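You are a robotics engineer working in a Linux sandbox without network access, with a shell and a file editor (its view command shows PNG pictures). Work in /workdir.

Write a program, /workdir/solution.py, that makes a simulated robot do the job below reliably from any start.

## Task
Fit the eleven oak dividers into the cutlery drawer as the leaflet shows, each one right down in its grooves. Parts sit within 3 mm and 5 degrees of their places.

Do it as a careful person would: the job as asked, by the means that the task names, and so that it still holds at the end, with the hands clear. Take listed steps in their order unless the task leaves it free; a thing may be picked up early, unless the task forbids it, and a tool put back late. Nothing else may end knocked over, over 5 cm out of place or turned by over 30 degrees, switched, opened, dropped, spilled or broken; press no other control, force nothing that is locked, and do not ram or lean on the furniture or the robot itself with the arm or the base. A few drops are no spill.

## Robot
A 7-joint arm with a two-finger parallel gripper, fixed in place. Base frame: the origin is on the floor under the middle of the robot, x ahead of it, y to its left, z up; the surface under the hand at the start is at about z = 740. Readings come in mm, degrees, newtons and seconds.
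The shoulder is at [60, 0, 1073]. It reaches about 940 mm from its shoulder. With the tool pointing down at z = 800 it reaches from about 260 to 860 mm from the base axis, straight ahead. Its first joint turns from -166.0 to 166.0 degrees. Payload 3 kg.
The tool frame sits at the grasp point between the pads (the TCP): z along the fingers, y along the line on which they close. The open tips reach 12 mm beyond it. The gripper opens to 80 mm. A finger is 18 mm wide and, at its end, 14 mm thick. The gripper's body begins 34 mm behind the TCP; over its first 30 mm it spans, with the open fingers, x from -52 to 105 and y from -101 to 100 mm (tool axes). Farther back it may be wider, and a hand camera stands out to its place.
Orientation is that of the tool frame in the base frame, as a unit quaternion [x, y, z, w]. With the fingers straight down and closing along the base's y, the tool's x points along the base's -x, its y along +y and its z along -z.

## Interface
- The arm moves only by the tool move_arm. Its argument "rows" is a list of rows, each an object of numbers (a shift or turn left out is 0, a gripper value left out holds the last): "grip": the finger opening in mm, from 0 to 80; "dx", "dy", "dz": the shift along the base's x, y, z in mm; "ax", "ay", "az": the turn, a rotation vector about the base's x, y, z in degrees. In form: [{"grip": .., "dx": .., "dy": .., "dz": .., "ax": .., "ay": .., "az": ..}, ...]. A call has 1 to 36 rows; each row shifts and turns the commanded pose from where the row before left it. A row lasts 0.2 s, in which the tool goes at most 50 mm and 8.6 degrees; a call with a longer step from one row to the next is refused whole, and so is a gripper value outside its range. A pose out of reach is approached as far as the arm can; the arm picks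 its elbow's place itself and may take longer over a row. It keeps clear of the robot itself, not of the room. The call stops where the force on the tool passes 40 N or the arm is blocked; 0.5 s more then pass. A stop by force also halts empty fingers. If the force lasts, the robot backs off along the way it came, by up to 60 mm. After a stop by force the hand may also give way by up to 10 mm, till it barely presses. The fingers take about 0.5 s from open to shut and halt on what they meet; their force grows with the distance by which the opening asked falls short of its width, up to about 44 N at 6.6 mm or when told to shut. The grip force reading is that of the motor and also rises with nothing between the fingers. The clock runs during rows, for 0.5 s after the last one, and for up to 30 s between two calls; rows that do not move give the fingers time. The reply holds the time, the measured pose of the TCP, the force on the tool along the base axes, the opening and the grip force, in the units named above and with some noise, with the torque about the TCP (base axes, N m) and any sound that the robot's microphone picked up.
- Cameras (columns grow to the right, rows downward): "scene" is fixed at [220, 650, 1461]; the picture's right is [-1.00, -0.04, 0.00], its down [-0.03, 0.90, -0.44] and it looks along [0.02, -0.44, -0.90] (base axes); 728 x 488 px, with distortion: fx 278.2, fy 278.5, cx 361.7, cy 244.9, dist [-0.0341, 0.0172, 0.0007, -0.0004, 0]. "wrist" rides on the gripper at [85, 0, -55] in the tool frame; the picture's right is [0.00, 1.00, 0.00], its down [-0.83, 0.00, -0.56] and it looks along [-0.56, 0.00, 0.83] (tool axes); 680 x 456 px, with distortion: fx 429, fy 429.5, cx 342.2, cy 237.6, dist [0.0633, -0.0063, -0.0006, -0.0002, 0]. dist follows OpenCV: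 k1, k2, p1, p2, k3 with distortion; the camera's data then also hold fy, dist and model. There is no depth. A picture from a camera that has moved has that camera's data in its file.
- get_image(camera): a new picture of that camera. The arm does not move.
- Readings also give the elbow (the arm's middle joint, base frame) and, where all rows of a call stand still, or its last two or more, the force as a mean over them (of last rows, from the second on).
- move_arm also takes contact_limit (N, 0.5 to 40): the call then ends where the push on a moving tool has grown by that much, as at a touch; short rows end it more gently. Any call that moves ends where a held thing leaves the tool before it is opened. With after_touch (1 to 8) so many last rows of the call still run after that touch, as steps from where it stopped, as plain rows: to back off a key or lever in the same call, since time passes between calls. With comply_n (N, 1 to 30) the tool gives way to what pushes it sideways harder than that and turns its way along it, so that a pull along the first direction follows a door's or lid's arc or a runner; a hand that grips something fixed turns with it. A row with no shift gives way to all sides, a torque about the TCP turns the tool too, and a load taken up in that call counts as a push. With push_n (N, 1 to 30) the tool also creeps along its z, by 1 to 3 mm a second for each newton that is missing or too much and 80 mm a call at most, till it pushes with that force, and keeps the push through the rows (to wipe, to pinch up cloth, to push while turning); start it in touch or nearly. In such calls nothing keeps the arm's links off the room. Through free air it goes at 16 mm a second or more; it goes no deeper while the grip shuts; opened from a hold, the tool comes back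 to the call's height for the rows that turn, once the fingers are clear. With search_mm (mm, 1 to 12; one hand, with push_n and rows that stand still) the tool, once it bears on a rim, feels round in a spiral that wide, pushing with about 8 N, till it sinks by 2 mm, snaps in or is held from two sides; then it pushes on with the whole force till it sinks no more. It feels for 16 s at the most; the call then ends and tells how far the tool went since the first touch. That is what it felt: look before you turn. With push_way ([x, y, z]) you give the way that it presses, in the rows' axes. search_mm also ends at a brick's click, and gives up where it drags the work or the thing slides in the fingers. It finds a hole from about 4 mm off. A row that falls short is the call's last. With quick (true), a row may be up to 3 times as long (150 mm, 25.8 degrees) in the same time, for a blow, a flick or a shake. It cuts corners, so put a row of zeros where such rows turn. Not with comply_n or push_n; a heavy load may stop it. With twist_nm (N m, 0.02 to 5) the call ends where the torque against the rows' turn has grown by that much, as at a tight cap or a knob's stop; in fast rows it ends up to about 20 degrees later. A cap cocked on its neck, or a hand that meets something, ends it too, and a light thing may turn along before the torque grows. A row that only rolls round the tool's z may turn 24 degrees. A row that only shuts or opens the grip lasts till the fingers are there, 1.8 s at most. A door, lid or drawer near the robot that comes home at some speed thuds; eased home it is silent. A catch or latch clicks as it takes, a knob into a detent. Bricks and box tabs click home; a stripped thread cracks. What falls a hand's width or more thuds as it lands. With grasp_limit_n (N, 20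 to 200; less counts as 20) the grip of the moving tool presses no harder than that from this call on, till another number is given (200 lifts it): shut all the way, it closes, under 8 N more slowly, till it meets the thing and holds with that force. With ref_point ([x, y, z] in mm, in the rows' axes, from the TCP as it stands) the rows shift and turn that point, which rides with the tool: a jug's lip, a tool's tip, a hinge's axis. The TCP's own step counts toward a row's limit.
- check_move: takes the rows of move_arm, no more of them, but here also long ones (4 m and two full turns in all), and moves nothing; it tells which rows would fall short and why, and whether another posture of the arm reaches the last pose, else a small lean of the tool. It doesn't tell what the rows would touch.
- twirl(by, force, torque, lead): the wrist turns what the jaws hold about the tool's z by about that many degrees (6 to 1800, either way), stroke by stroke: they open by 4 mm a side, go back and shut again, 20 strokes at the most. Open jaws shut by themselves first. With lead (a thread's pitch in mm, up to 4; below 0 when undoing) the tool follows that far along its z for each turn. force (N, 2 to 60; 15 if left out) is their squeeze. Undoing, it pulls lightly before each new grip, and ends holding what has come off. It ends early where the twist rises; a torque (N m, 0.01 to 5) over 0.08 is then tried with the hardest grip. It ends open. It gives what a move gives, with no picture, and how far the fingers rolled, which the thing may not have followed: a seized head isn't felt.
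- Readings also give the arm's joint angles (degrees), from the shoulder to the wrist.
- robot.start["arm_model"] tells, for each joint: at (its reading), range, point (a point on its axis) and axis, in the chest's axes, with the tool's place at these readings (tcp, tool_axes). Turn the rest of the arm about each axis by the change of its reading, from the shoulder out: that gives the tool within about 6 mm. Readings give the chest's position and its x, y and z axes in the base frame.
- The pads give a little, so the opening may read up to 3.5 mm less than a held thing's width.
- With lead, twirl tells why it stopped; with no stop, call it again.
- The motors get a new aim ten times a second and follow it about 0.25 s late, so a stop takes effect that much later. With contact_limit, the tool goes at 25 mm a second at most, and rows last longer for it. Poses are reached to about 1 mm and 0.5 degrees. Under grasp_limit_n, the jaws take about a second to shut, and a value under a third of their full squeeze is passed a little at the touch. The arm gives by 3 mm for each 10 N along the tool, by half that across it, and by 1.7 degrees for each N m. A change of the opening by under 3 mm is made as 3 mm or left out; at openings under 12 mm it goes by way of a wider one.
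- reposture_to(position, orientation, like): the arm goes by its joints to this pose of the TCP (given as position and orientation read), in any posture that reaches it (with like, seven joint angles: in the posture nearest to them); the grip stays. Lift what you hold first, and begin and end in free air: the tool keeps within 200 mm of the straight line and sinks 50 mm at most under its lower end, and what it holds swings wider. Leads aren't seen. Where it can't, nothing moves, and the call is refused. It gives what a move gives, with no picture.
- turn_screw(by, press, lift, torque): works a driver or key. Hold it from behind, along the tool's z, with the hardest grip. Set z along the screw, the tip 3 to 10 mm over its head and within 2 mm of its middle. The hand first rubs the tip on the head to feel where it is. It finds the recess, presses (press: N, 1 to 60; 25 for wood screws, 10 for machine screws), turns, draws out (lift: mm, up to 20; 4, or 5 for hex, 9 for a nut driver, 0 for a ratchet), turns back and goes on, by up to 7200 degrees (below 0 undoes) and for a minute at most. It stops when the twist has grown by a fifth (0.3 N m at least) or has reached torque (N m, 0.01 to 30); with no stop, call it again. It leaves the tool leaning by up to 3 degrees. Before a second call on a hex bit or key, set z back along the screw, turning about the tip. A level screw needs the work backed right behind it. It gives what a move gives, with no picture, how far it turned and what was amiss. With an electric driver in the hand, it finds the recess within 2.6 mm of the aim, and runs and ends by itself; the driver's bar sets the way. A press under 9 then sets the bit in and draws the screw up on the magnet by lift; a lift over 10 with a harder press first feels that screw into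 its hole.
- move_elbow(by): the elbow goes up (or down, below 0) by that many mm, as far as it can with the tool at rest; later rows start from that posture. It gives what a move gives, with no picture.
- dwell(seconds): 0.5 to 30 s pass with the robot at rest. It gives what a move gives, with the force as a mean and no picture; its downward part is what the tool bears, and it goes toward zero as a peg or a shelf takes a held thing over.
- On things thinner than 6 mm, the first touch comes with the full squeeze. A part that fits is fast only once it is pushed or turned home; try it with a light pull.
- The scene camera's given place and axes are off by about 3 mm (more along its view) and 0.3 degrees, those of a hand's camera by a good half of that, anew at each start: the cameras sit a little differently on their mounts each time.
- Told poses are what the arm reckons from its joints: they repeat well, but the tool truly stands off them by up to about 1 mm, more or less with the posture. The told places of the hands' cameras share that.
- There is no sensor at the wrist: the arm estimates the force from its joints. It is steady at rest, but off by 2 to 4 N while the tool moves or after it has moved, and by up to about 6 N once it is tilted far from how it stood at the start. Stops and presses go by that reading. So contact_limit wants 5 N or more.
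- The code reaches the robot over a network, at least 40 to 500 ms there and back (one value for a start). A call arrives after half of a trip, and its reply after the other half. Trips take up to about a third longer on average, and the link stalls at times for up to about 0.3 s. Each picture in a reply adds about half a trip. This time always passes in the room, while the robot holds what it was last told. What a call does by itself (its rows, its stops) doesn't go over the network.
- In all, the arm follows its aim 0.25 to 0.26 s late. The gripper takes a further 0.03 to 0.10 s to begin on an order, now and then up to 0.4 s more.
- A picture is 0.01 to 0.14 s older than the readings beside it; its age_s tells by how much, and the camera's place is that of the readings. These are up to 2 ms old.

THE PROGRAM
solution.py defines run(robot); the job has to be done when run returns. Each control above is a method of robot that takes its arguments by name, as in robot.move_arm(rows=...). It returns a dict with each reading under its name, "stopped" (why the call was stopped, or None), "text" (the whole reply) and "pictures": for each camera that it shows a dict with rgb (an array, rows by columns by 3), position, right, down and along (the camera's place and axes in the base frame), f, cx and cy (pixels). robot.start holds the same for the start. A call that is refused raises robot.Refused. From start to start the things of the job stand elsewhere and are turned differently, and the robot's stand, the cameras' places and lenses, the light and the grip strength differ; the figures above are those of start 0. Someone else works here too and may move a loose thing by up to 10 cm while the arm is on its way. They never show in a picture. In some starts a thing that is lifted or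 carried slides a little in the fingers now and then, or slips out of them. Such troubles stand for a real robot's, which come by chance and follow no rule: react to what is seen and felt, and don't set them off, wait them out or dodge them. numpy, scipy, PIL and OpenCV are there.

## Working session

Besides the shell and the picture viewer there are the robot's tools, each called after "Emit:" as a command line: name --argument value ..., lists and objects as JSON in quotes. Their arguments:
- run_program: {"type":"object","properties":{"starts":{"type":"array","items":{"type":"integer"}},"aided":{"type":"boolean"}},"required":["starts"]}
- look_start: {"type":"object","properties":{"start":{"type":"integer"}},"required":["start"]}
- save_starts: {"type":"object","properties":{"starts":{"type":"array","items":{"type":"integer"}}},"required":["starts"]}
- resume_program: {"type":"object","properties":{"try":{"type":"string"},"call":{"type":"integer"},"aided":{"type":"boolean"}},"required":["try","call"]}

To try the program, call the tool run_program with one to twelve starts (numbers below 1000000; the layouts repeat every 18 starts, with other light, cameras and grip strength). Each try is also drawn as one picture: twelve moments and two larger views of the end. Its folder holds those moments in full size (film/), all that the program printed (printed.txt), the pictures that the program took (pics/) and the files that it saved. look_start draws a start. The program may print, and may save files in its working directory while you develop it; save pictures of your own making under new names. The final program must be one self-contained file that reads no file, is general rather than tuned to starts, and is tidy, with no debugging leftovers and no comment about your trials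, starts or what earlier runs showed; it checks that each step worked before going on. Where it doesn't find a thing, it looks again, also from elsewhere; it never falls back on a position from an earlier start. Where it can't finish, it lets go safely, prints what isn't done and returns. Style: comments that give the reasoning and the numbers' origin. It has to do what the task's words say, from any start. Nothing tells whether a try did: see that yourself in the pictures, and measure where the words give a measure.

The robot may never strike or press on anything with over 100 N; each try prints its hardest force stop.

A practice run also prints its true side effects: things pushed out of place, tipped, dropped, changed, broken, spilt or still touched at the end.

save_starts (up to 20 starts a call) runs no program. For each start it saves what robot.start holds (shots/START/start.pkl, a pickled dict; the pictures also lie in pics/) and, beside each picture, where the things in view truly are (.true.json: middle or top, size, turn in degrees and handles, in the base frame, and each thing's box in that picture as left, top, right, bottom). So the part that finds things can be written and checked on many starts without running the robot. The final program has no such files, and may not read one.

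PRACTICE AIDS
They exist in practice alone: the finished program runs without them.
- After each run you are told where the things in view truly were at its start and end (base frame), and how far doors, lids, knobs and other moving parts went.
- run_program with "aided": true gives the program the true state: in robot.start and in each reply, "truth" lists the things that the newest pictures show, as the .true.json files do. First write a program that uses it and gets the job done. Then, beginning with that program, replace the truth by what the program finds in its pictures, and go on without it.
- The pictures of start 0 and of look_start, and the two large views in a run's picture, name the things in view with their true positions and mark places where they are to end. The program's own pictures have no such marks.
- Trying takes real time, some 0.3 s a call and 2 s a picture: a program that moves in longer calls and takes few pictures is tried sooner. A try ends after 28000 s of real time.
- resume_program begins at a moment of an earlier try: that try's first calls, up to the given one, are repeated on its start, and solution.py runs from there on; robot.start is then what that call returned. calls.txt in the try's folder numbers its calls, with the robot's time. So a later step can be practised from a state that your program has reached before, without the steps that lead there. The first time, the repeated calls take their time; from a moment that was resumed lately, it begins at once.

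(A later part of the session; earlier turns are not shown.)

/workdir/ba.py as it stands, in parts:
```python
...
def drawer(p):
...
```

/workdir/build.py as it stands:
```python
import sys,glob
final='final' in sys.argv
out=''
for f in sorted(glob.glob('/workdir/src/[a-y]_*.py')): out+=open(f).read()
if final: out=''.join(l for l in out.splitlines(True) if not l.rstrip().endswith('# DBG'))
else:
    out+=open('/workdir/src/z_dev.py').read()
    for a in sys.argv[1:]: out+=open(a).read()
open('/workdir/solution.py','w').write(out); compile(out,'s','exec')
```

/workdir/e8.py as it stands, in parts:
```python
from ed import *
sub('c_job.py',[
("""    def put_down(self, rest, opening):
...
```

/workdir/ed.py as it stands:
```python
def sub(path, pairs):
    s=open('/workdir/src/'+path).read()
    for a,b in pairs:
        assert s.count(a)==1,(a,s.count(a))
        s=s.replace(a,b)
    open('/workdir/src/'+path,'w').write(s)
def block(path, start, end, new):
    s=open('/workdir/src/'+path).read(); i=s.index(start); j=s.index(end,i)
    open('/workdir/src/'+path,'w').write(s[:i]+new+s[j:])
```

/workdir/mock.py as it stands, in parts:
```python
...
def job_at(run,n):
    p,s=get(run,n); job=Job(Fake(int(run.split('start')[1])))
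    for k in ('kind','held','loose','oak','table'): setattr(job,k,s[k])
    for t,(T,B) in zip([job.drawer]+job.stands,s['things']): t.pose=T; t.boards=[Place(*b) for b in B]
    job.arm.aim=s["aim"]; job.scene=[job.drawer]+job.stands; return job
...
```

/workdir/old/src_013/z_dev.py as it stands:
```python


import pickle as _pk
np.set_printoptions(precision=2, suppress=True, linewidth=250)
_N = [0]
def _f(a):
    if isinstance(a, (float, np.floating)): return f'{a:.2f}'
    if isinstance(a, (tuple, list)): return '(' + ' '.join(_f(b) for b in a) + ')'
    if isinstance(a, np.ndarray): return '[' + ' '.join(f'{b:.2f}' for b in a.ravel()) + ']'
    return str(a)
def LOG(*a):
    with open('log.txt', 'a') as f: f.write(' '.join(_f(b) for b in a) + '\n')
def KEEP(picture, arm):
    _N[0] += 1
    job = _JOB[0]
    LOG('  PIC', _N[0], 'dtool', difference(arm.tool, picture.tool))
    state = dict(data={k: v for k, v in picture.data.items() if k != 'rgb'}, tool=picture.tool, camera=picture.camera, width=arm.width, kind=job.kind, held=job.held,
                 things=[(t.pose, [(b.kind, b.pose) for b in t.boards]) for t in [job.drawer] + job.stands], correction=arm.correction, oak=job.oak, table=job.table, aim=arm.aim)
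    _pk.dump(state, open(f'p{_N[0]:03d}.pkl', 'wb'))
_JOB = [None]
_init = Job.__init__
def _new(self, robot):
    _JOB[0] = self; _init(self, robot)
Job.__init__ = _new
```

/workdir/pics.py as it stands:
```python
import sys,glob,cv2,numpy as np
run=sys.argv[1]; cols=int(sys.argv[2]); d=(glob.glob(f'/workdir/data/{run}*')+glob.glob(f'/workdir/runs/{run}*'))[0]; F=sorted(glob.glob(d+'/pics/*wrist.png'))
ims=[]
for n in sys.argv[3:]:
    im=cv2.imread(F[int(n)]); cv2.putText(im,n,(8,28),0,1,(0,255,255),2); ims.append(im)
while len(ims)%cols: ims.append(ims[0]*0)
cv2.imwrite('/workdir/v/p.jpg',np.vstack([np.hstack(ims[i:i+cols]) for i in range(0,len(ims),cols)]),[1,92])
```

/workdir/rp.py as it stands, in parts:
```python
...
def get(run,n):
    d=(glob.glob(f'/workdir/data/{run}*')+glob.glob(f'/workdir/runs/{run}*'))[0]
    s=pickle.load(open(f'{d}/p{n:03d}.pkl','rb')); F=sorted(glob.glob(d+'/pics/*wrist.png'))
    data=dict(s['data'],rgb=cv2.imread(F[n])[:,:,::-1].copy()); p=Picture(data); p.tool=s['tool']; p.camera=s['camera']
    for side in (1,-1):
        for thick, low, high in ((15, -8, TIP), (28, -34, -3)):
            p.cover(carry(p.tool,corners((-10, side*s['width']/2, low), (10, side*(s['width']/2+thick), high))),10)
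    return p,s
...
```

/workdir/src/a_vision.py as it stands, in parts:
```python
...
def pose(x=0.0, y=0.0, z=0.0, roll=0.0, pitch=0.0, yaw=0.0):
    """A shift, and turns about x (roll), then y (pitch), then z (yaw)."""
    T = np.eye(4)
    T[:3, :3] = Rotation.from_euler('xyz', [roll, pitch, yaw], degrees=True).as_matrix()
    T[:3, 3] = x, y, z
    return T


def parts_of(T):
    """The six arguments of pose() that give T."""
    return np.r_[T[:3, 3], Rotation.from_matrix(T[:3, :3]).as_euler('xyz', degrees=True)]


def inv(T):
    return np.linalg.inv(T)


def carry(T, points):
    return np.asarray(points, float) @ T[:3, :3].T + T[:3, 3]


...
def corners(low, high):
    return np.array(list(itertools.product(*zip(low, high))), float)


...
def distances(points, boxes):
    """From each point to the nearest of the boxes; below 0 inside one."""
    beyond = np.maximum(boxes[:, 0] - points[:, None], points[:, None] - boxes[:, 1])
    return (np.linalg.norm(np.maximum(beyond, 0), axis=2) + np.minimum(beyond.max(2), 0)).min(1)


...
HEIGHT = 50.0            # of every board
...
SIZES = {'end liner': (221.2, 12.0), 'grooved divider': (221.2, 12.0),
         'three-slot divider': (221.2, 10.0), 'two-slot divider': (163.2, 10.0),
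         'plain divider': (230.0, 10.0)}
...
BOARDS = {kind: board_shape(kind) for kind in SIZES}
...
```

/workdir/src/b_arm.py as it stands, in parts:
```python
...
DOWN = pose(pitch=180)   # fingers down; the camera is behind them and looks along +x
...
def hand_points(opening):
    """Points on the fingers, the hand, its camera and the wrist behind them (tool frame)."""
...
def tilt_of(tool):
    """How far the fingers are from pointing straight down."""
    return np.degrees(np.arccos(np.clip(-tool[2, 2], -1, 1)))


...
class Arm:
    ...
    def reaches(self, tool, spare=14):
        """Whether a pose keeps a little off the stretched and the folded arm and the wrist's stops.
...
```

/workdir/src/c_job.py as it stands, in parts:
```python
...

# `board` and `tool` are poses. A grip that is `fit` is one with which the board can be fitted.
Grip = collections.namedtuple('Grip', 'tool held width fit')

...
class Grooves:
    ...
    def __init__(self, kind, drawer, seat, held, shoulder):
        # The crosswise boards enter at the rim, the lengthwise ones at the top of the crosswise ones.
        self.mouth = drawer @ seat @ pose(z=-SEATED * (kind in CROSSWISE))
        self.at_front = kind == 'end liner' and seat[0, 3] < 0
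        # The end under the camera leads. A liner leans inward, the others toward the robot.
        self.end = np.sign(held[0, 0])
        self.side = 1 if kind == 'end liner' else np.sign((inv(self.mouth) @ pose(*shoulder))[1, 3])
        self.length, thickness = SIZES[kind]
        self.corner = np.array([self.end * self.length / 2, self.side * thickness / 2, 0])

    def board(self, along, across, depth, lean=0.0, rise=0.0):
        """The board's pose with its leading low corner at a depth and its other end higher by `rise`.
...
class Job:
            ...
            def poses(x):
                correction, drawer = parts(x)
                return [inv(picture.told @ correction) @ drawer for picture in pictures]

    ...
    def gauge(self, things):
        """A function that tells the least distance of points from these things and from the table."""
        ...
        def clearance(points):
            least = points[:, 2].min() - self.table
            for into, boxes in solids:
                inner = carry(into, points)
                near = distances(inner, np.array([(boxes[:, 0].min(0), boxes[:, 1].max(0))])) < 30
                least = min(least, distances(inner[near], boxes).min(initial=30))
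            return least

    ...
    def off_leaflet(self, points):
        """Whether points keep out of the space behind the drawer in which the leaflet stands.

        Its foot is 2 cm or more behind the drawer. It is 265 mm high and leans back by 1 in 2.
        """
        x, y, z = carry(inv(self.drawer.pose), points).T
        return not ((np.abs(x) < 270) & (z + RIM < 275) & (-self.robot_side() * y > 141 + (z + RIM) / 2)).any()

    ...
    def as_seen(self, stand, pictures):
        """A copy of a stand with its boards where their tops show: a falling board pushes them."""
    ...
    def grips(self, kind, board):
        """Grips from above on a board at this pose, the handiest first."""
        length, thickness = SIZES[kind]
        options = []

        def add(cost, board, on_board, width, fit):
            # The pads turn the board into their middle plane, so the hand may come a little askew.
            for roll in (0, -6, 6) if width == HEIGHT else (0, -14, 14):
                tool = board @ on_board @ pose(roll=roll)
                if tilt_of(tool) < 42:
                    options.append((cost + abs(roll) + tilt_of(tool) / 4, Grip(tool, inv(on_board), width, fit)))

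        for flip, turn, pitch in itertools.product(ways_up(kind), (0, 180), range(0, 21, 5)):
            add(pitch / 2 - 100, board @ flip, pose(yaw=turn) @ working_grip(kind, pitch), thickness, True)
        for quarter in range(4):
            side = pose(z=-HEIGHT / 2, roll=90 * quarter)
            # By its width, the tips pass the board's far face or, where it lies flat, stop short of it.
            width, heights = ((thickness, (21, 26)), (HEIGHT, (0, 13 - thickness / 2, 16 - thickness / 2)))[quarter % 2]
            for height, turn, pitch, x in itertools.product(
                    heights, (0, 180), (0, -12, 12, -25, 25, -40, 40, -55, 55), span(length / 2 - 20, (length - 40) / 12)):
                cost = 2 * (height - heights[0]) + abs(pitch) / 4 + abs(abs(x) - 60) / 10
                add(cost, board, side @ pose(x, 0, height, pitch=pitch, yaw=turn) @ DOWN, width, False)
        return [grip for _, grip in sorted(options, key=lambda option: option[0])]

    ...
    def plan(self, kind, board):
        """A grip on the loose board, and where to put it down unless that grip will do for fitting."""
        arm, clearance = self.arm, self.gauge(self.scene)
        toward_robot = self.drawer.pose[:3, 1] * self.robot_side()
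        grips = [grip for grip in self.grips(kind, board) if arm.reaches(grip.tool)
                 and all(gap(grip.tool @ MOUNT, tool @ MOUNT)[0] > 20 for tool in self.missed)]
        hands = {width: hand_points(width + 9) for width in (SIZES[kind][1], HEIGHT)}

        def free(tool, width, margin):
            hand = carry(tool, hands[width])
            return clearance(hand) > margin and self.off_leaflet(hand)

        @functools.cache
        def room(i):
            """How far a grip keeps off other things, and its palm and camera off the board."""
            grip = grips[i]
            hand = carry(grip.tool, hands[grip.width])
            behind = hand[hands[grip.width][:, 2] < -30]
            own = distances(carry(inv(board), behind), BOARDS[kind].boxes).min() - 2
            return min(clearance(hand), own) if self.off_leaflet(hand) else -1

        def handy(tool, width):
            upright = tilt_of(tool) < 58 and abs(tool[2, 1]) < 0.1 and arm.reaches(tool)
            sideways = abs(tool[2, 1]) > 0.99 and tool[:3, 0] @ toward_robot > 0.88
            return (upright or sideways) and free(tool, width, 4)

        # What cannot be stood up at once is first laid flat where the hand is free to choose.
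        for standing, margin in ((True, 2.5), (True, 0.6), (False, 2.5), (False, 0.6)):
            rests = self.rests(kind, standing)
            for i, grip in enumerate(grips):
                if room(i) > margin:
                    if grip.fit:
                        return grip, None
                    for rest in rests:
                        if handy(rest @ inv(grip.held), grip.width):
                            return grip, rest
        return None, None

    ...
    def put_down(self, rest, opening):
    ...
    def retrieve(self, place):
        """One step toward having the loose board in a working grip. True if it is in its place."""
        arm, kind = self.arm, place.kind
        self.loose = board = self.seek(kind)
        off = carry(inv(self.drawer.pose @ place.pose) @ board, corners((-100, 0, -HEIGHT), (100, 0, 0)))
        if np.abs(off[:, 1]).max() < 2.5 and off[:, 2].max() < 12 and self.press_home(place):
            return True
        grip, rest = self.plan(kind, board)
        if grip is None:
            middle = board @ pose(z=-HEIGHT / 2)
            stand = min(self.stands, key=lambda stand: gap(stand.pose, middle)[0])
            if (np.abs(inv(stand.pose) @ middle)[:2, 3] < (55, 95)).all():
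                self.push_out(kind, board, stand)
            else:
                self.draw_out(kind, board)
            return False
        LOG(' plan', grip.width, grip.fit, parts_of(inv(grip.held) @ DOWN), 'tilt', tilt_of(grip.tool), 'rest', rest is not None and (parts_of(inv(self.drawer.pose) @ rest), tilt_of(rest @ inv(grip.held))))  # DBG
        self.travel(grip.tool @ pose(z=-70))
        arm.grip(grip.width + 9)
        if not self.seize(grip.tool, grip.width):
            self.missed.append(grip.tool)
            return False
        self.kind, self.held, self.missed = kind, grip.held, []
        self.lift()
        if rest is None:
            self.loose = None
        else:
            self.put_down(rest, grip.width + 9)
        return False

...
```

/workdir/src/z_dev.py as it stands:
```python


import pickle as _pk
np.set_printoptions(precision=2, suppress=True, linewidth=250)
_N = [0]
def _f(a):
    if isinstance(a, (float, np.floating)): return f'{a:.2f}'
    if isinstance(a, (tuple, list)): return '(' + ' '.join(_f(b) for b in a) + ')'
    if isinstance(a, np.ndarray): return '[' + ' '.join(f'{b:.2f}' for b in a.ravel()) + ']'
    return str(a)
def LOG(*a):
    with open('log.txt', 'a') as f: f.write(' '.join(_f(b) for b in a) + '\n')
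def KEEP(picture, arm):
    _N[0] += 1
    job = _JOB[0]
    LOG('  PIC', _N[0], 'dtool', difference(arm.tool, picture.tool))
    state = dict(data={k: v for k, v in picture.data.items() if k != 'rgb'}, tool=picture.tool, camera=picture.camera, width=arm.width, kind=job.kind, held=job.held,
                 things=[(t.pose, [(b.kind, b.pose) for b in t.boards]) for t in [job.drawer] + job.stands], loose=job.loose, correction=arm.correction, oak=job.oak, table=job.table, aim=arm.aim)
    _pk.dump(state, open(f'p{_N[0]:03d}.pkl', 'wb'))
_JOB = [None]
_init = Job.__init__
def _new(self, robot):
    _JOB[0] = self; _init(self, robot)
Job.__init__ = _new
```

```bash
cd /workdir && cp -r runs/030_* data/ && cut -c1-260 data/030_start1/log.txt | grep -v PIC
```

```text
  mv 3 e [-0.95 -0.13 0.30 -0.05 0.11 0.08] F [-0.90 0.80 0.10] M (-0.04 -0.09 0.08) w 19.90 j (8 -20 20 139 8 60 -24) t 789.90 
 confirm drawer [530.97 308.04 806.59 0.00 0.00 -43.44] 0.95 (0.97 640) (0.94 1121) 0.90
  mv 16 e [-0.74 -0.00 0.37 0.01 -0.11 -0.22] F [-1.00 1.90 0.10] M (-0.29 -0.11 0.10) w 19.90 j (-8 23 6 101 -3 56 -14) t 794.90 
 confirm stand of lengthwise boards [784.46 -6.14 793.90 0.00 0.00 14.27] 0.77 (0.82 617) (0.57 143) 0.83
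  mv 11 e [-0.82 -0.09 -0.54 0.16 -0.05 -0.20] F [-1.50 1.10 -0.20] M (-0.09 -0.13 -0.01) w 19.90 j (-15 22 11 97 -4 61 -59) t 798.50 
  mv 16 e [0.18 0.02 -0.03 -0.06 0.25 0.19] F [0.60 0.90 -0.30] M (-0.12 0.05 0.13) w 19.90 j (-3 25 6 85 -2 81 1) t 802.60 
  mv 16 e [0.02 0.13 -0.51 -0.10 0.31 0.36] F [-0.20 0.90 -0.50] M (-0.04 -0.02 0.01) w 19.90 j (7 22 3 97 -1 61 63) t 806.80 
  mv 16 e [0.11 0.05 0.13 0.09 -0.13 -0.15] F [-0.60 2.10 -0.60] M (-0.20 0.07 0.01) w 19.90 j (-4 8 6 127 -1 34 1) t 810.90 
 follow stand of crosswise boards [0.00 0.00 0.00 0.00] err [10.00 10.00 1.00 5.00] sup 0.00 (0.00 0) (0.00 0)
 follow stand of crosswise boards [0.00 0.00 0.00 0.00] err [10.00 10.00 1.00 5.00] sup 0.00 (0.00 0) (0.00 0)
 follow stand of lengthwise boards [0.16 -0.05 -0.88 0.01] err [0.15 0.09 0.28 0.05] sup 0.82 (0.86 572) (0.65 135)
 seek 4 (([355.18 -31.11 -9.29 78.09 2.69 -124.46] 289 0.28 -5.46) ([396.15 -58.96 -19.68 -101.76 2.02 -124.52] 263 0.25 -5.97))
  mv 21 e [0.06 0.64 -0.36 0.01 0.16 0.07] F [-1.40 1.70 -1.00] M (-0.21 -0.11 0.16) w 19.90 j (-16 31 11 84 -6 66 -85) t 818.40 
  mv 16 e [0.20 -0.75 -0.21 -0.00 0.09 0.07] F [-0.90 0.60 0.70] M (0.04 -0.10 0.04) w 19.90 j (-3 26 4 84 -7 80 -24) t 822.50 
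  mv 16 e [0.24 -0.21 -0.32 -0.05 0.25 0.10] F [-0.30 0.40 0.50] M (0.08 -0.07 0.12) w 19.90 j (6 16 1 105 0 58 35) t 826.70 
  mv 16 e [0.24 -0.02 0.03 -0.11 -0.12 0.06] F [-0.30 0.40 1.00] M (0.11 0.05 0.09) w 19.90 j (-8 10 4 123 8 38 -38) t 830.80 
 follow stand of crosswise boards [0.00 0.00 0.00 0.00] err [10.00 10.00 1.00 5.00] sup 0.00 (0.00 0) (0.00 0)
 follow stand of crosswise boards [0.00 0.00 0.00 0.00] err [10.00 10.00 1.00 5.00] sup 0.00 (0.00 0) (0.00 0)
 follow stand of lengthwise boards [-0.25 0.17 -0.83 -0.05] err [0.15 0.05 0.27 0.04] sup 0.76 (0.79 649) (0.59 153)
 seek 4 (([357.30 -28.59 -18.44 -47.20 0.16 57.58] 761 0.72 -6.11) ([357.30 -28.59 -18.44 -47.21 0.16 57.58] 760 0.72 -6.11) ([357.30 -28.60 -18.43 47.20 -0.16 -122.42] 760 0.72 -6.12))
 PUSH 101.80 180 -12 0 -2 0
  mv 35 e [-0.63 -0.00 0.44 -0.15 0.27 -0.20] F [-0.90 1.20 -0.10] M (-0.15 -0.16 0.13) w 19.90 j (-12 52 25 66 -22 56 -175) t 841.90 
  mv 8 e [-0.61 0.37 0.32 -0.20 0.19 -0.42] F [-0.50 0.90 -0.20] M (0.06 0.03 0.06) w 19.90 j (-12 61 24 63 -24 48 -181) t 844.30 
  grip 0 0.00 25.10 F [-0.30 0.70 0.30]
  mv 13 e [-0.21 0.47 0.02 -0.12 0.07 0.06] F [0.10 1.70 -0.70] M (-0.12 0.00 0.01) w 0.00 j (-11 68 23 60 -25 45 -181) t 848.90 
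  mv 27 e [-1.07 -0.60 0.52 -0.12 0.07 0.06] F [0.20 0.60 0.90] M (-0.03 0.07 0.16) w 0.00 j (-20 49 23 97 -29 27 -176) t 855.00 
  mv 9 e [-0.77 -0.40 0.82 -0.12 0.07 0.06] F [-1.50 1.70 -0.30] M (-0.10 -0.13 -0.10) w 0.00 j (-23 42 26 100 -27 32 -177) t 857.60 
  mv 35 e [-0.72 -0.57 0.11 -0.00 0.00 -0.15] F [-0.70 1.10 -0.50] M (0.02 0.01 0.05) w 0.00 j (-7 -22 34 138 14 61 -28) t 865.40 
  mv 1 e [-0.72 -0.57 0.01 -0.00 0.00 -0.15] F [-0.70 0.80 -0.30] M (0.04 0.01 0.05) w 0.00 j (-7 -22 34 138 14 61 -28) t 866.40 
 confirm drawer [531.09 307.70 806.31 0.00 0.00 -43.44] 0.94 (0.95 654) (0.93 1122) 0.91
  mv 16 e [-0.47 -0.56 0.08 -0.09 -0.24 -0.09] F [-0.10 1.40 0.30] M (-0.07 -0.03 0.12) w 0.00 j (-20 24 20 101 -10 56 -10) t 871.40 
 confirm stand of lengthwise boards [783.05 -6.72 793.96 0.00 0.00 14.72] 0.78 (0.80 623) (0.67 143) 0.84
  mv 11 e [0.20 -0.18 0.72 -0.05 0.10 0.03] F [0.30 2.70 -0.20] M (-0.11 0.09 0.07) w 0.00 j (-32 8 24 120 -4 52 -60) t 874.90 
  mv 18 e [0.21 -0.02 -0.08 0.04 0.15 0.33] F [-0.80 1.00 -0.80] M (-0.05 -0.09 0.20) w 0.00 j (-18 27 23 85 -8 92 6) t 879.50 
  mv 18 e [-0.62 -0.06 -0.13 -0.21 -0.15 0.18] F [0.10 0.30 -0.40] M (0.02 0.01 0.07) w 0.00 j (-11 8 20 121 -4 52 66) t 884.00 
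  mv 16 e [0.39 0.16 0.48 -0.11 0.09 0.10] F [-0.40 2.10 0.10] M (-0.17 0.02 0.00) w 0.00 j (-15 -5 15 146 3 28 -2) t 888.20 
 follow stand of crosswise boards [0.00 0.00 0.00 0.00] err [10.00 10.00 1.00 5.00] sup 0.00 (0.00 0) (0.00 0)
 follow stand of crosswise boards [0.00 0.00 0.00 0.00] err [10.00 10.00 1.00 5.00] sup 0.00 (0.00 0) (0.00 0)
 follow stand of lengthwise boards [-0.49 0.42 -0.65 -0.09] err [0.19 0.16 0.38 0.11] sup 0.73 (0.76 254) (0.60 78)
 seek 4 (([302.12 -121.10 -21.29 44.87 6.17 -120.42] 758 0.77 -4.97) ([302.14 -121.10 -21.28 -44.86 -6.16 59.57] 756 0.77 -4.98) ([302.13 -121.09 -21.28 44.87 6.16 -120.42] 756 0.77 -4.99))
```

View /workdir/runs/030_start1/film.png

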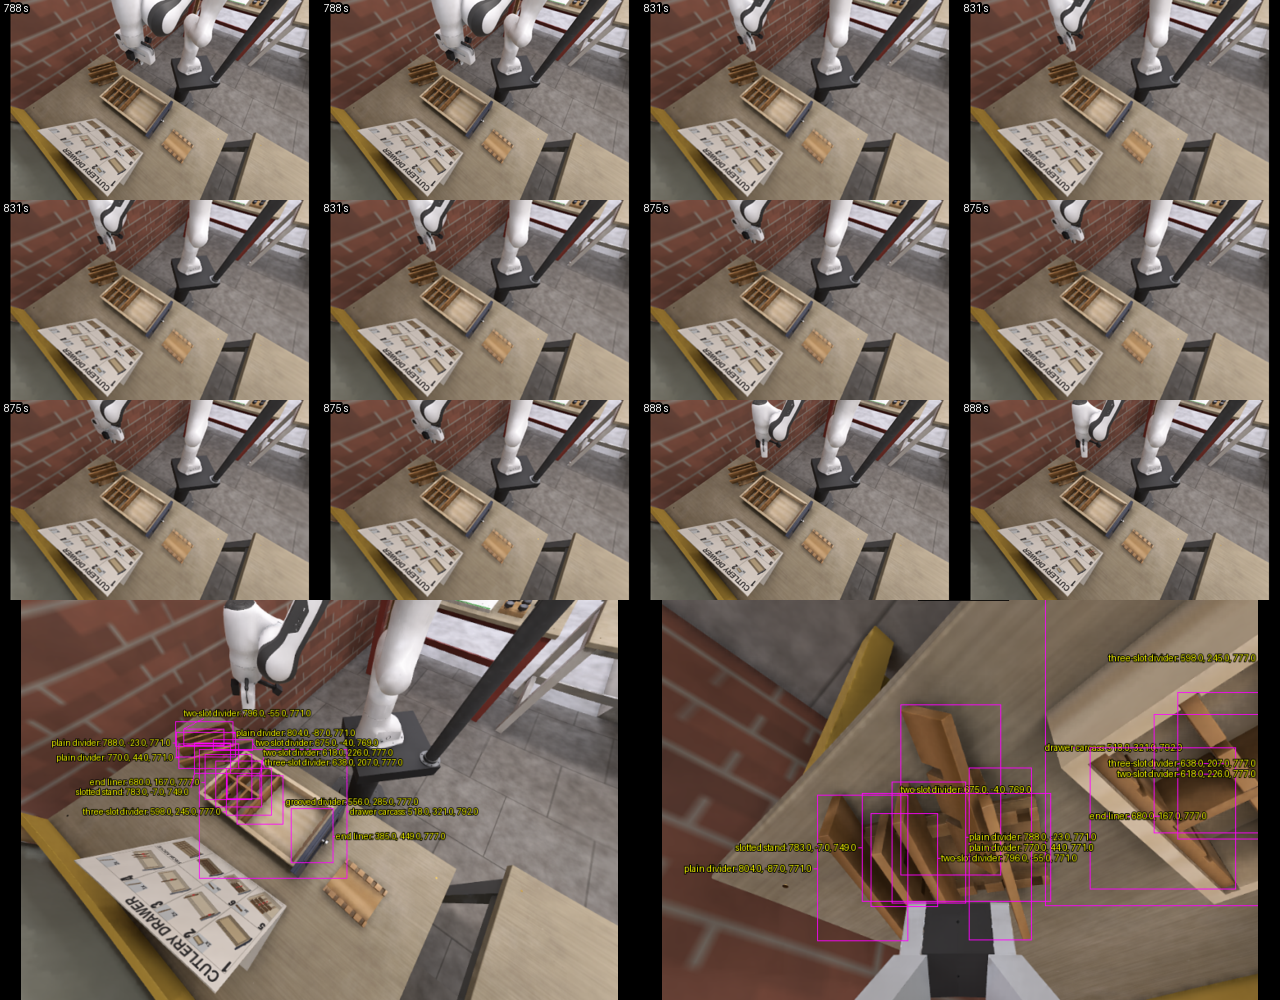

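```bash
cd /workdir && grep -n "width" src/c_job.py && python - <<'E'
from ed import *
sub('c_job.py',[
("""# `board` and `tool` are poses. A grip that is `fit` is one with which the board can be fitted.
Grip = collections.namedtuple('Grip', 'tool held width fit')""",
"""# `tool` and `held` are poses. A grip that is `fit` is one with which the board can be fitted.
Grip = collections.namedtuple('Grip', 'tool held width opening fit')"""),
("""            for roll in (0, -6, 6) if width == HEIGHT else (0, -14, 14):
                tool = board @ on_board @ pose(roll=roll)
                if tilt_of(tool) < 42:
                    options.append((cost + abs(roll) + tilt_of(tool) / 4, Grip(tool, inv(on_board), width, fit)))
""","""            for roll in (0, -6, 6) if width == HEIGHT else (0, -14, 14) + (-30, 30) * (not fit):
                tool, wide = board @ on_board @ pose(roll=roll), abs(roll) > 20
                if tilt_of(tool) < (25 if wide else 42):
                    grip = Grip(tool, inv(on_board), width, width + 9 + 14 * wide, fit)
                    options.append((cost + abs(roll) + 50 * wide + tilt_of(tool) / 4, grip))
"""),
("""        hands = {width: hand_points(width + 9) for width in (SIZES[kind][1], HEIGHT)}

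        def free(tool, width, margin):
            hand = carry(tool, hands[width])
            return clearance(hand) > margin and self.off_leaflet(hand)
""","""        hands = {opening: hand_points(opening) for opening in {grip.opening for grip in grips}}
"""),
("""            hand = carry(grip.tool, hands[grip.width])
            behind = hand[hands[grip.width][:, 2] < -30]""","""            hand = carry(grip.tool, hands[grip.opening])
            behind = hand[hands[grip.opening][:, 2] < -30]"""),
("""        def handy(tool, width):
            upright = tilt_of(tool) < 58 and abs(tool[2, 1]) < 0.1 and arm.reaches(tool)
            sideways = abs(tool[2, 1]) > 0.99 and tool[:3, 0] @ toward_robot > 0.88
            return (upright or sideways) and free(tool, width, 4)
""","""        def handy(tool, opening):
            upright = tilt_of(tool) < 58 and abs(tool[2, 1]) < 0.1 and arm.reaches(tool)
            sideways = abs(tool[2, 1]) > 0.99 and tool[:3, 0] @ toward_robot > 0.88
            hand = carry(tool, hands[opening])
            return (upright or sideways) and clearance(hand) > 4 and self.off_leaflet(hand)
"""),
("handy(rest @ inv(grip.held), grip.width)","handy(rest @ inv(grip.held), grip.opening)"),
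("arm.grip(grip.width + 9)","arm.grip(grip.opening)"),
("self.put_down(rest, grip.width + 9)","self.put_down(rest, grip.opening)"),
])
E
python build.py && cat > v/t.py <<'E'
from mock import *
job=job_at('030_start1',16)
B=job.drawer.pose@pose(302.12,-121.10,-21.29,44.87,6.17,-120.42)
t=time.time(); g,r=job.plan('two-slot divider',B); print(time.time()-t, g and (g.width,g.opening,tilt_of(g.tool),parts_of(inv(g.held)@DOWN)), r is not None and (parts_of(inv(job.drawer.pose)@r),tilt_of(r@inv(g.held))))
E
PYTHONPATH=. python v/t.py
```

```text
17:Grip = collections.namedtuple('Grip', 'tool held width fit')
199:                     and self.off_leaflet(carry(tool, hand_points(self.arm.width)))]
268:        points = hand_points(self.arm.width)
296:        if arm.width > 1:
319:    def seize(self, tool, width):
320:        """Goes the last 4 cm along the fingers and shuts them. True if they hold that width."""
321:        arm, opening = self.arm, self.arm.width
327:                # The pads give, so the opening reads about 0.5 mm under the width.
328:                if abs(arm.width + 0.5 - width) < 0.9 + 0.03 * width:
349:        if abs(arm.width - OPENING) > 1:
460:        def add(cost, board, on_board, width, fit):
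462:            for roll in (0, -6, 6) if width == HEIGHT else (0, -14, 14):
465:                    options.append((cost + abs(roll) + tilt_of(tool) / 4, Grip(tool, inv(on_board), width, fit)))
471:            # By its width, the tips pass the board's far face or, where it lies flat, stop short of it.
472:            width, heights = ((thickness, (21, 26)), (HEIGHT, (0, 13 - thickness / 2, 16 - thickness / 2)))[quarter % 2]
476:                add(cost, board, side @ pose(x, 0, height, pitch=pitch, yaw=turn) @ DOWN, width, False)
497:        hands = {width: hand_points(width + 9) for width in (SIZES[kind][1], HEIGHT)}
499:        def free(tool, width, margin):
500:            hand = carry(tool, hands[width])
507:            hand = carry(grip.tool, hands[grip.width])
508:            behind = hand[hands[grip.width][:, 2] < -30]
512:        def handy(tool, width):
515:            return (upright or sideways) and free(tool, width, 4)
525:                        if handy(rest @ inv(grip.held), grip.width):
645:        LOG(' plan', grip.width, grip.fit, parts_of(inv(grip.held) @ DOWN), 'tilt', tilt_of(grip.tool), 'rest', rest is not None and (parts_of(inv(self.drawer.pose) @ rest), tilt_of(rest @ inv(grip.held))))  # DBG
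647:        arm.grip(grip.width + 9)
648:        if not self.seize(grip.tool, grip.width):
656:            self.put_down(rest, grip.width + 9)
735:        # At this depth the leant board takes up all but 2.4 mm of the groove's width.Traceback (most recent call last):
  File "/workdir/v/t.py", line 1, in <module>
    from mock import *
  File "/workdir/mock.py", line 1, in <module>
    from rp import *
  File "/workdir/rp.py", line 2, in <module>
    import importlib,solution; from solution import *
    ^^^^^^^^^^^^^^^^^^^^^^^^^
  File "/workdir/solution.py", line 15, in <module>
    import cv2
ModuleNotFoundError: No module named 'cv2'
```

```bash
cd /workdir && cp v/t.py tt.py && ls data/030_start1/*.pkl | tail -2 && python tt.py
```

```text
data/030_start1/p015.pkl
data/030_start1/p016.pkl
0.8149394989013672 (10.0, 33.0, np.float64(14.776114317943302), array([-61.6,   0. ,  -4. ,   0. , -12. ,   0. ])) (array([-233.,  -38.,   87.,    0.,    0.,   90.]), np.float64(11.999999999999988))
```

```bash
cd /workdir && python mkresume.py 'job.pick=lambda k: None; job.fit(place); print("fitted")' 021_start1:83
```

```text
021_start1 call 393
```

Emit:
resume_program --try "021_start1" --call 393

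```text
start 1: the program ran to its end; ended at 889 s after 39 calls; force stops 0; side effects: cd cross2 was dropped, not set down; cd liner2 was dropped, not set down; cd short2 was dropped, not set down; picture: runs/031_start1/film.png
truly, at the start (base frame, mm): drawer carcass middle [519.0, 319.0, 792.0], turned -44.0 degrees; end liner middle [255.0, 663.0, 771.0], turned 41.0 degrees; end liner middle [319.0, 588.0, 771.0], turned 41.0 degrees; grooved divider middle [276.0, 638.0, 771.0], turned 41.0 degrees; three-slot divider middle [233.0, 688.0, 771.0], turned 41.0 degrees; three-slot divider middle [298.0, 613.0, 771.0], turned 41.0 degrees; two-slot divider middle [765.0, 74.0, 771.0], turned 14.0 degrees; two-slot divider middle [781.0, 10.0, 771.0], turned 14.0 degrees; two-slot divider middle [797.0, -54.0, 771.0], turned 14.0 degrees; plain divider middle [773.0, 42.0, 771.0], turned 14.0 degrees; plain divider middle [789.0, -22.0, 771.0], turned 14.0 degrees; plain divider middle [805.0, -86.0, 771.0], turned 14.0 degrees; slotted stand middle [785.0, -6.0, 749.0], turned -76.0 degrees
truly, at the end (base frame, mm): drawer carcass middle [518.0, 321.0, 792.0], turned -44.0 degrees; end liner middle [680.0, 167.0, 777.0], turned 46.0 degrees; end liner middle [385.0, 449.0, 777.0], turned -134.0 degrees; grooved divider middle [556.0, 285.0, 777.0], turned 46.0 degrees; three-slot divider middle [638.0, 207.0, 777.0], turned 46.0 degrees; three-slot divider middle [598.0, 245.0, 777.0], turned -134.0 degrees; two-slot divider middle [618.0, 226.0, 777.0], turned -44.0 degrees; two-slot divider middle [674.0, -5.0, 769.0], turned 16.0 degrees; two-slot divider middle [796.0, -55.0, 771.0], turned 15.0 degrees; plain divider middle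 [770.0, 45.0, 771.0], turned 15.0 degrees; plain divider middle [788.0, -23.0, 771.0], turned 14.0 degrees; plain divider middle [804.0, -87.0, 771.0], turned 15.0 degrees; slotted stand middle [783.0, -7.0, 749.0], turned -75.0 degrees
TROUBLE the two-slot divider lies where the hand cannot get at it
```

```bash
cd /workdir && cp -r runs/031_* data/ && grep seek data/031_start1/log.txt | cut -c1-200; cat > tt.py <<'E'
from mock import *
import re
job=job_at('031_start1',16); kind='two-slot divider'
l=[l for l in open('data/031_start1/log.txt') if l.startswith(' seek')][-1]
B=job.drawer.pose@pose(*map(float,re.search(r'\[(.*?)\]',l).group(1).split()))
pics=[get('031_start1',n)[0] for n in (13,14,15,16)]
job.scene=[job.drawer]+[job.as_seen(s,pics) for s in job.stands]
for s in job.scene[2:]: print([b.pose[1,3].round(1) for b in s.boards])
cl=job.gauge(job.scene); cls=[job.gauge([t]) for t in job.scene]
res=[]
for g in job.grips(kind,B):
    if job.arm.reaches(g.tool):
        H=hand_points(g.opening); h=carry(g.tool,H)
        own=distances(carry(inv(B),h[H[:,2]<-30]),BOARDS[kind].boxes).min()-2
        res.append((min(cl(h),own),g,own,h))
res.sort(key=lambda r:-r[0])
for m,g,own,h in res[:8]: print(round(m,1),round(own,1),[round(c(h),1) for c in cls],round(h[:,2].min()-job.table,1),g.opening,round(tilt_of(g.tool)),parts_of(inv(g.held)@DOWN))
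print(job.table,carry(B,BOARDS[kind].points)[:,2].min(), parts_of(inv(job.stands[1].pose)@B))
E
python tt.py
```

```text
 seek 4 ()
 seek 4 (([357.30 -28.57 -18.60 47.22 -0.12 -122.43] 760 0.72 -6.13) ([357.29 -28.57 -18.63 -47.23 0.10 57.57] 759 0.72 -6.12) ([357.29 -28.58 -18.62 47.24 -0.10 -122.43] 759 0.72 -6.13))
 seek 4 (([301.71 -121.90 -21.37 44.86 6.10 -120.38] 763 0.78 -4.94) ([301.71 -121.91 -21.37 44.86 6.10 -120.37] 762 0.78 -4.93) ([301.71 -121.91 -21.37 44.86 6.10 -120.38] 762 0.78 -4.93))
[np.float64(-82.4), np.float64(-49.4), np.float64(-16.2), np.float64(58.4)]
-1.2 30.5 [np.float64(2.4), np.float64(30.0), np.float64(-1.2)] 33.2 33.0 16 [-61.6   0.    1.    0.   -0.    0. ]
-1.2 30.5 [np.float64(2.4), np.float64(30.0), np.float64(-1.2)] 33.2 33.0 16 [-61.6  -0.    1.    0.   -0.  180. ]
-2.1 27.2 [np.float64(8.3), np.float64(30.0), np.float64(-2.1)] 33.8 33.0 15 [-61.6   0.    1.    0.  -12.    0. ]
-2.1 27.2 [np.float64(8.3), np.float64(30.0), np.float64(-2.1)] 33.8 33.0 15 [-61.6   0.    1.    0.   12.  180. ]
-2.3 25.1 [np.float64(3.1), np.float64(30.0), np.float64(-2.3)] 32.7 33.0 15 [-51.33   0.     1.     0.   -12.     0.  ]
-2.3 25.1 [np.float64(3.1), np.float64(30.0), np.float64(-2.3)] 32.7 33.0 15 [-51.33   0.     1.     0.    12.   180.  ]
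-2.6 24.1 [np.float64(-0.8), np.float64(30.0), np.float64(-2.6)] 31.6 33.0 15 [-41.07   0.     1.     0.   -12.     0.  ]
-2.6 24.1 [np.float64(-0.8), np.float64(30.0), np.float64(-2.6)] 31.6 33.0 15 [-41.07   0.     1.     0.    12.   180.  ]
738.666202209389 737.756995391859 [-107.71   47.04   -8.98   44.86    6.1  -178.55]
```

```bash
cd /workdir && cat >> tt.py <<'E'
print()
for m,g,own,h in [r for r in res if inv(r[1].held)[0,3]>0][:12]: print(round(m,1),round(own,1),[round(c(h),1) for c in cls],round(h[:,2].min()-job.table,1),g.opening,round(tilt_of(g.tool)),parts_of(inv(g.held)@DOWN), (inv(job.drawer.pose)@g.tool)[:3,3], (inv(job.drawer.pose)@g.tool)[:3,2])
print(carry(inv(job.drawer.pose)@B,corners((-81,0,-50),(81,0,0)))[::2])
E
python tt.py | tail -18; python pics.py 031_start1 2 13 14 15 16
```

```text
738.666202209389 737.756995391859 [-107.71   47.04   -8.98   44.86    6.1  -178.55]

-3.4 35.5 [np.float64(-3.4), np.float64(-3.4), np.float64(-3.4)] -3.4 59.0 40 [ 20.53  11.   -25.    90.     0.   180.  ] [ 313.86 -151.46  -33.46] [-0.5   0.39 -0.77]
-3.5 19.2 [np.float64(-3.5), np.float64(2.2), np.float64(2.2)] 2.2 19.0 42 [ 61.6   0.   -4.    0.  -25.  180. ] [ 273.32 -175.91  -30.74] [ 0.64  0.2  -0.75]
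-3.9 28.2 [np.float64(-3.9), np.float64(-3.9), np.float64(-3.9)] -3.9 59.0 39 [  30.8   11.   -25.    90.     0.  -168. ] [ 308.7  -160.27  -34.55] [-0.59  0.2  -0.78]
-4.1 27.2 [np.float64(-4.1), np.float64(18.6), np.float64(18.6)] 18.6 33.0 22 [ 61.6   0.    1.    0.  -12.  180. ] [ 270.09 -174.45  -27.21] [ 0.35  0.12 -0.93]
-4.1 28.2 [np.float64(-2.8), np.float64(-2.8), np.float64(-4.1)] -2.8 59.0 39 [  20.53   11.    -25.     90.      0.   -168.  ] [ 313.86 -151.46  -33.46] [-0.59  0.2  -0.78]
-4.5 35.5 [np.float64(-4.5), np.float64(-4.5), np.float64(-4.5)] -4.5 59.0 40 [ 30.8  11.  -25.   90.    0.  180. ] [ 308.7  -160.27  -34.55] [-0.5   0.39 -0.77]
-4.5 19.1 [np.float64(-4.1), np.float64(-4.1), np.float64(-4.5)] -4.1 59.0 41 [  20.53   11.    -25.     90.      0.   -155.  ] [ 313.86 -151.46  -33.46] [-0.66 -0.01 -0.75]
-4.6 25.1 [np.float64(-4.6), np.float64(19.7), np.float64(19.7)] 19.7 33.0 22 [ 51.33  -0.     1.     0.   -12.   180.  ] [ 275.25 -165.64  -26.12] [ 0.35  0.12 -0.93]
-4.6 23.3 [np.float64(-4.6), np.float64(11.1), np.float64(11.1)] 11.1 19.0 35 [ 61.6   0.   -4.    0.  -12.  180. ] [ 273.32 -175.91  -30.74] [ 0.58 -0.   -0.82]
-4.7 28.2 [np.float64(-1.8), np.float64(-1.8), np.float64(-4.7)] -1.8 59.0 39 [  10.27   11.    -25.     90.      0.   -168.  ] [ 319.02 -142.66  -32.37] [-0.59  0.2  -0.78]
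-4.8 19.1 [np.float64(-3.0), np.float64(-3.0), np.float64(-4.8)] -3.0 59.0 41 [  10.27   11.    -25.     90.      0.   -155.  ] [ 319.02 -142.66  -32.37] [-0.66 -0.01 -0.75]
-4.8 32.5 [np.float64(-3.3), np.float64(-3.3), np.float64(-4.8)] -3.3 59.0 40 [  0.   8. -25.  90.   0. 180.] [ 322.46 -132.58  -33.38] [-0.5   0.39 -0.77]
[[ 374.77  -67.01  -48.  ]
 [ 374.77  -67.01  -48.  ]
 [ 293.31 -205.97  -65.22]
 [ 293.31 -205.97  -65.22]]
```

View /workdir/v/p.jpg

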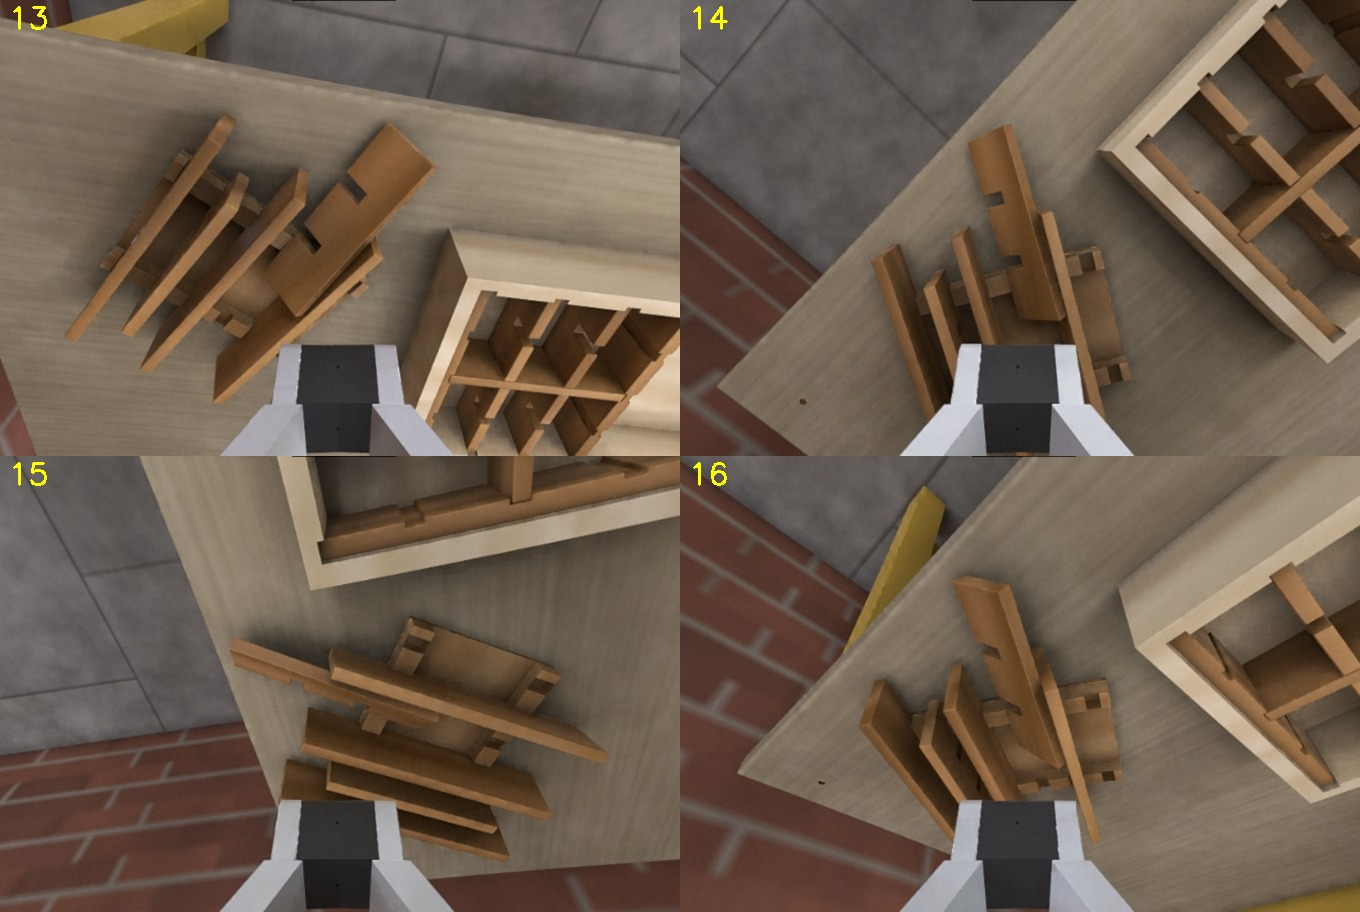

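```bash
cd /workdir && python - <<'E'
from ed import *
block('c_job.py','        def add(cost, board, on_board, width, fit):','        for flip, turn, pitch in',
'''        def add(cost, board, on_board, width, fit):
            # The pads turn the board into their middle plane, so the hand may come askew.
            for roll in (0, -6, 6) if width == HEIGHT else (0, -14, 14) + (-30, 30, -45, 45) * (not fit):
                tool, wider = board @ on_board @ pose(roll=roll), max(abs(roll) - 16, 0)
                if tilt_of(tool) < (25 if wider else 42):
                    # Stood up on its lower edge, the board rides up between the pads.
                    rise = carry(board, box)[:, 2].min() - carry(tool @ inv(on_board), box)[:, 2].min()
                    held = pose(z=max(rise, 0) / tool[2, 2] * (wider > 0)) @ inv(on_board)
                    grip = Grip(tool, held, width, width + 9 + wider, fit)
                    options.append((cost + abs(roll) + 4 * wider + tilt_of(tool) / 4, grip))

''')
sub('c_job.py',[("""        length, thickness = SIZES[kind]
        options = []
""","""        length, thickness = SIZES[kind]
        box = corners((-length / 2, -thickness / 2, -HEIGHT), (length / 2, thickness / 2, 0))
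        options = []
""")])
E
python build.py; cat >> tt.py <<'E'
t=time.time(); g,r=job.plan('two-slot divider',B); print(time.time()-t, g and (g.width,g.opening,tilt_of(g.tool),parts_of(inv(g.held)@DOWN)), r is not None and (parts_of(inv(job.drawer.pose)@r),tilt_of(r@inv(g.held))))
E
python tt.py | sed -n '2,6p;$p'
```

```text
20.2 23.5 [np.float64(20.2), np.float64(23.0), np.float64(23.0)] 23.0 48.0 24 [ 55.18   0.   -12.76   0.   -25.   180.  ]
19.4 20.1 [np.float64(19.4), np.float64(19.4), np.float64(19.4)] 19.4 48.0 24 [ 55.86   0.   -16.31   0.   -25.   180.  ]
14.4 20.5 [np.float64(14.4), np.float64(24.1), np.float64(24.1)] 24.1 48.0 24 [ 45.56   0.   -11.37   0.   -25.   180.  ]
12.9 17.2 [np.float64(12.9), np.float64(20.5), np.float64(20.5)] 20.5 48.0 24 [ 46.24   0.   -14.93   0.   -25.   180.  ]
11.8 17.9 [np.float64(11.8), np.float64(25.1), np.float64(25.1)] 25.1 48.0 24 [ 35.94   0.    -9.99   0.   -25.   180.  ]
1.0463664531707764 (10.0, 48.0, np.float64(6.1016002728654914), array([-61.6 ,   0.  , -13.88,   0.  ,  -0.  ,   0.  ])) (array([-233.,  -38.,   87.,    0.,    0.,   90.]), np.float64(0.0))
```

```bash
cd /workdir && python - <<'E'
from ed import *
sub('c_job.py',[("""        hands = {opening: hand_points(opening) for opening in {grip.opening for grip in grips}}
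""","""        # The fingers have to be free all the way from open to shut.
        hands = {opening: np.concatenate([hand_points(w) for w in np.arange(opening, width + 4, -14)])
                 for opening, width in {(grip.opening, grip.width) for grip in grips}}
""")])
E
python build.py; python tt.py | sed -n '$p';  python mkresume.py 'job.pick=lambda k: None; job.fit(place); print("fitted")' 031_start1:11
```

```text
1.2176213264465332 (10.0, 48.0, np.float64(6.1016002728654914), array([ 61.6 ,   0.  , -13.88,   0.  ,  -0.  , 180.  ])) (array([-233.,  -38.,   87.,    0.,    0.,   90.]), np.float64(0.0))
031_start1 call 23
```

```bash
cd /workdir && python mkresume.py 'job.pick=lambda k: None; job.fit(place); print("fitted")' 021_start1:83
```

```text
021_start1 call 393
```

Emit:
resume_program --try "021_start1" --call 393

```text
start 1: the program ran to its end; ended at 1079 s after 129 calls; force stops 0; side effects: cd cross2 was dropped, not set down; cd liner2 was dropped, not set down; cd short2 was dropped, not set down; picture: runs/032_start1/film.png
truly, at the start (base frame, mm): drawer carcass middle [519.0, 319.0, 792.0], turned -44.0 degrees; end liner middle [255.0, 663.0, 771.0], turned 41.0 degrees; end liner middle [319.0, 588.0, 771.0], turned 41.0 degrees; grooved divider middle [276.0, 638.0, 771.0], turned 41.0 degrees; three-slot divider middle [233.0, 688.0, 771.0], turned 41.0 degrees; three-slot divider middle [298.0, 613.0, 771.0], turned 41.0 degrees; two-slot divider middle [765.0, 74.0, 771.0], turned 14.0 degrees; two-slot divider middle [781.0, 10.0, 771.0], turned 14.0 degrees; two-slot divider middle [797.0, -54.0, 771.0], turned 14.0 degrees; plain divider middle [773.0, 42.0, 771.0], turned 14.0 degrees; plain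 divider middle [789.0, -22.0, 771.0], turned 14.0 degrees; plain divider middle [805.0, -86.0, 771.0], turned 14.0 degrees; slotted stand middle [785.0, -6.0, 749.0], turned -76.0 degrees
truly, at the end (base frame, mm): drawer carcass middle [519.0, 321.0, 792.0], turned -44.0 degrees; end liner middle [680.0, 167.0, 777.0], turned 46.0 degrees; end liner middle [385.0, 449.0, 777.0], turned -134.0 degrees; grooved divider middle [556.0, 285.0, 777.0], turned 46.0 degrees; three-slot divider middle [638.0, 207.0, 777.0], turned 46.0 degrees; three-slot divider middle [598.0, 245.0, 777.0], turned -134.0 degrees; two-slot divider middle [618.0, 226.0, 777.0], turned -44.0 degrees; two-slot divider middle [579.0, 186.0, 777.0], turned 136.0 degrees; two-slot divider middle [789.0, -39.0, 771.0], turned 10.0 degrees; plain divider middle [771.0, 59.0, 771.0], turned 10.0 degrees; plain divider middle [784.0, -10.0, 771.0], turned 10.0 degrees; plain divider middle [796.0, -75.0, 771.0], turned 10.0 degrees; slotted stand middle [781.0, 7.0, 749.0], turned -80.0 degrees; leaflet middle [717.0, 591.0, 873.0], turned -40.0 degrees
fitted
```

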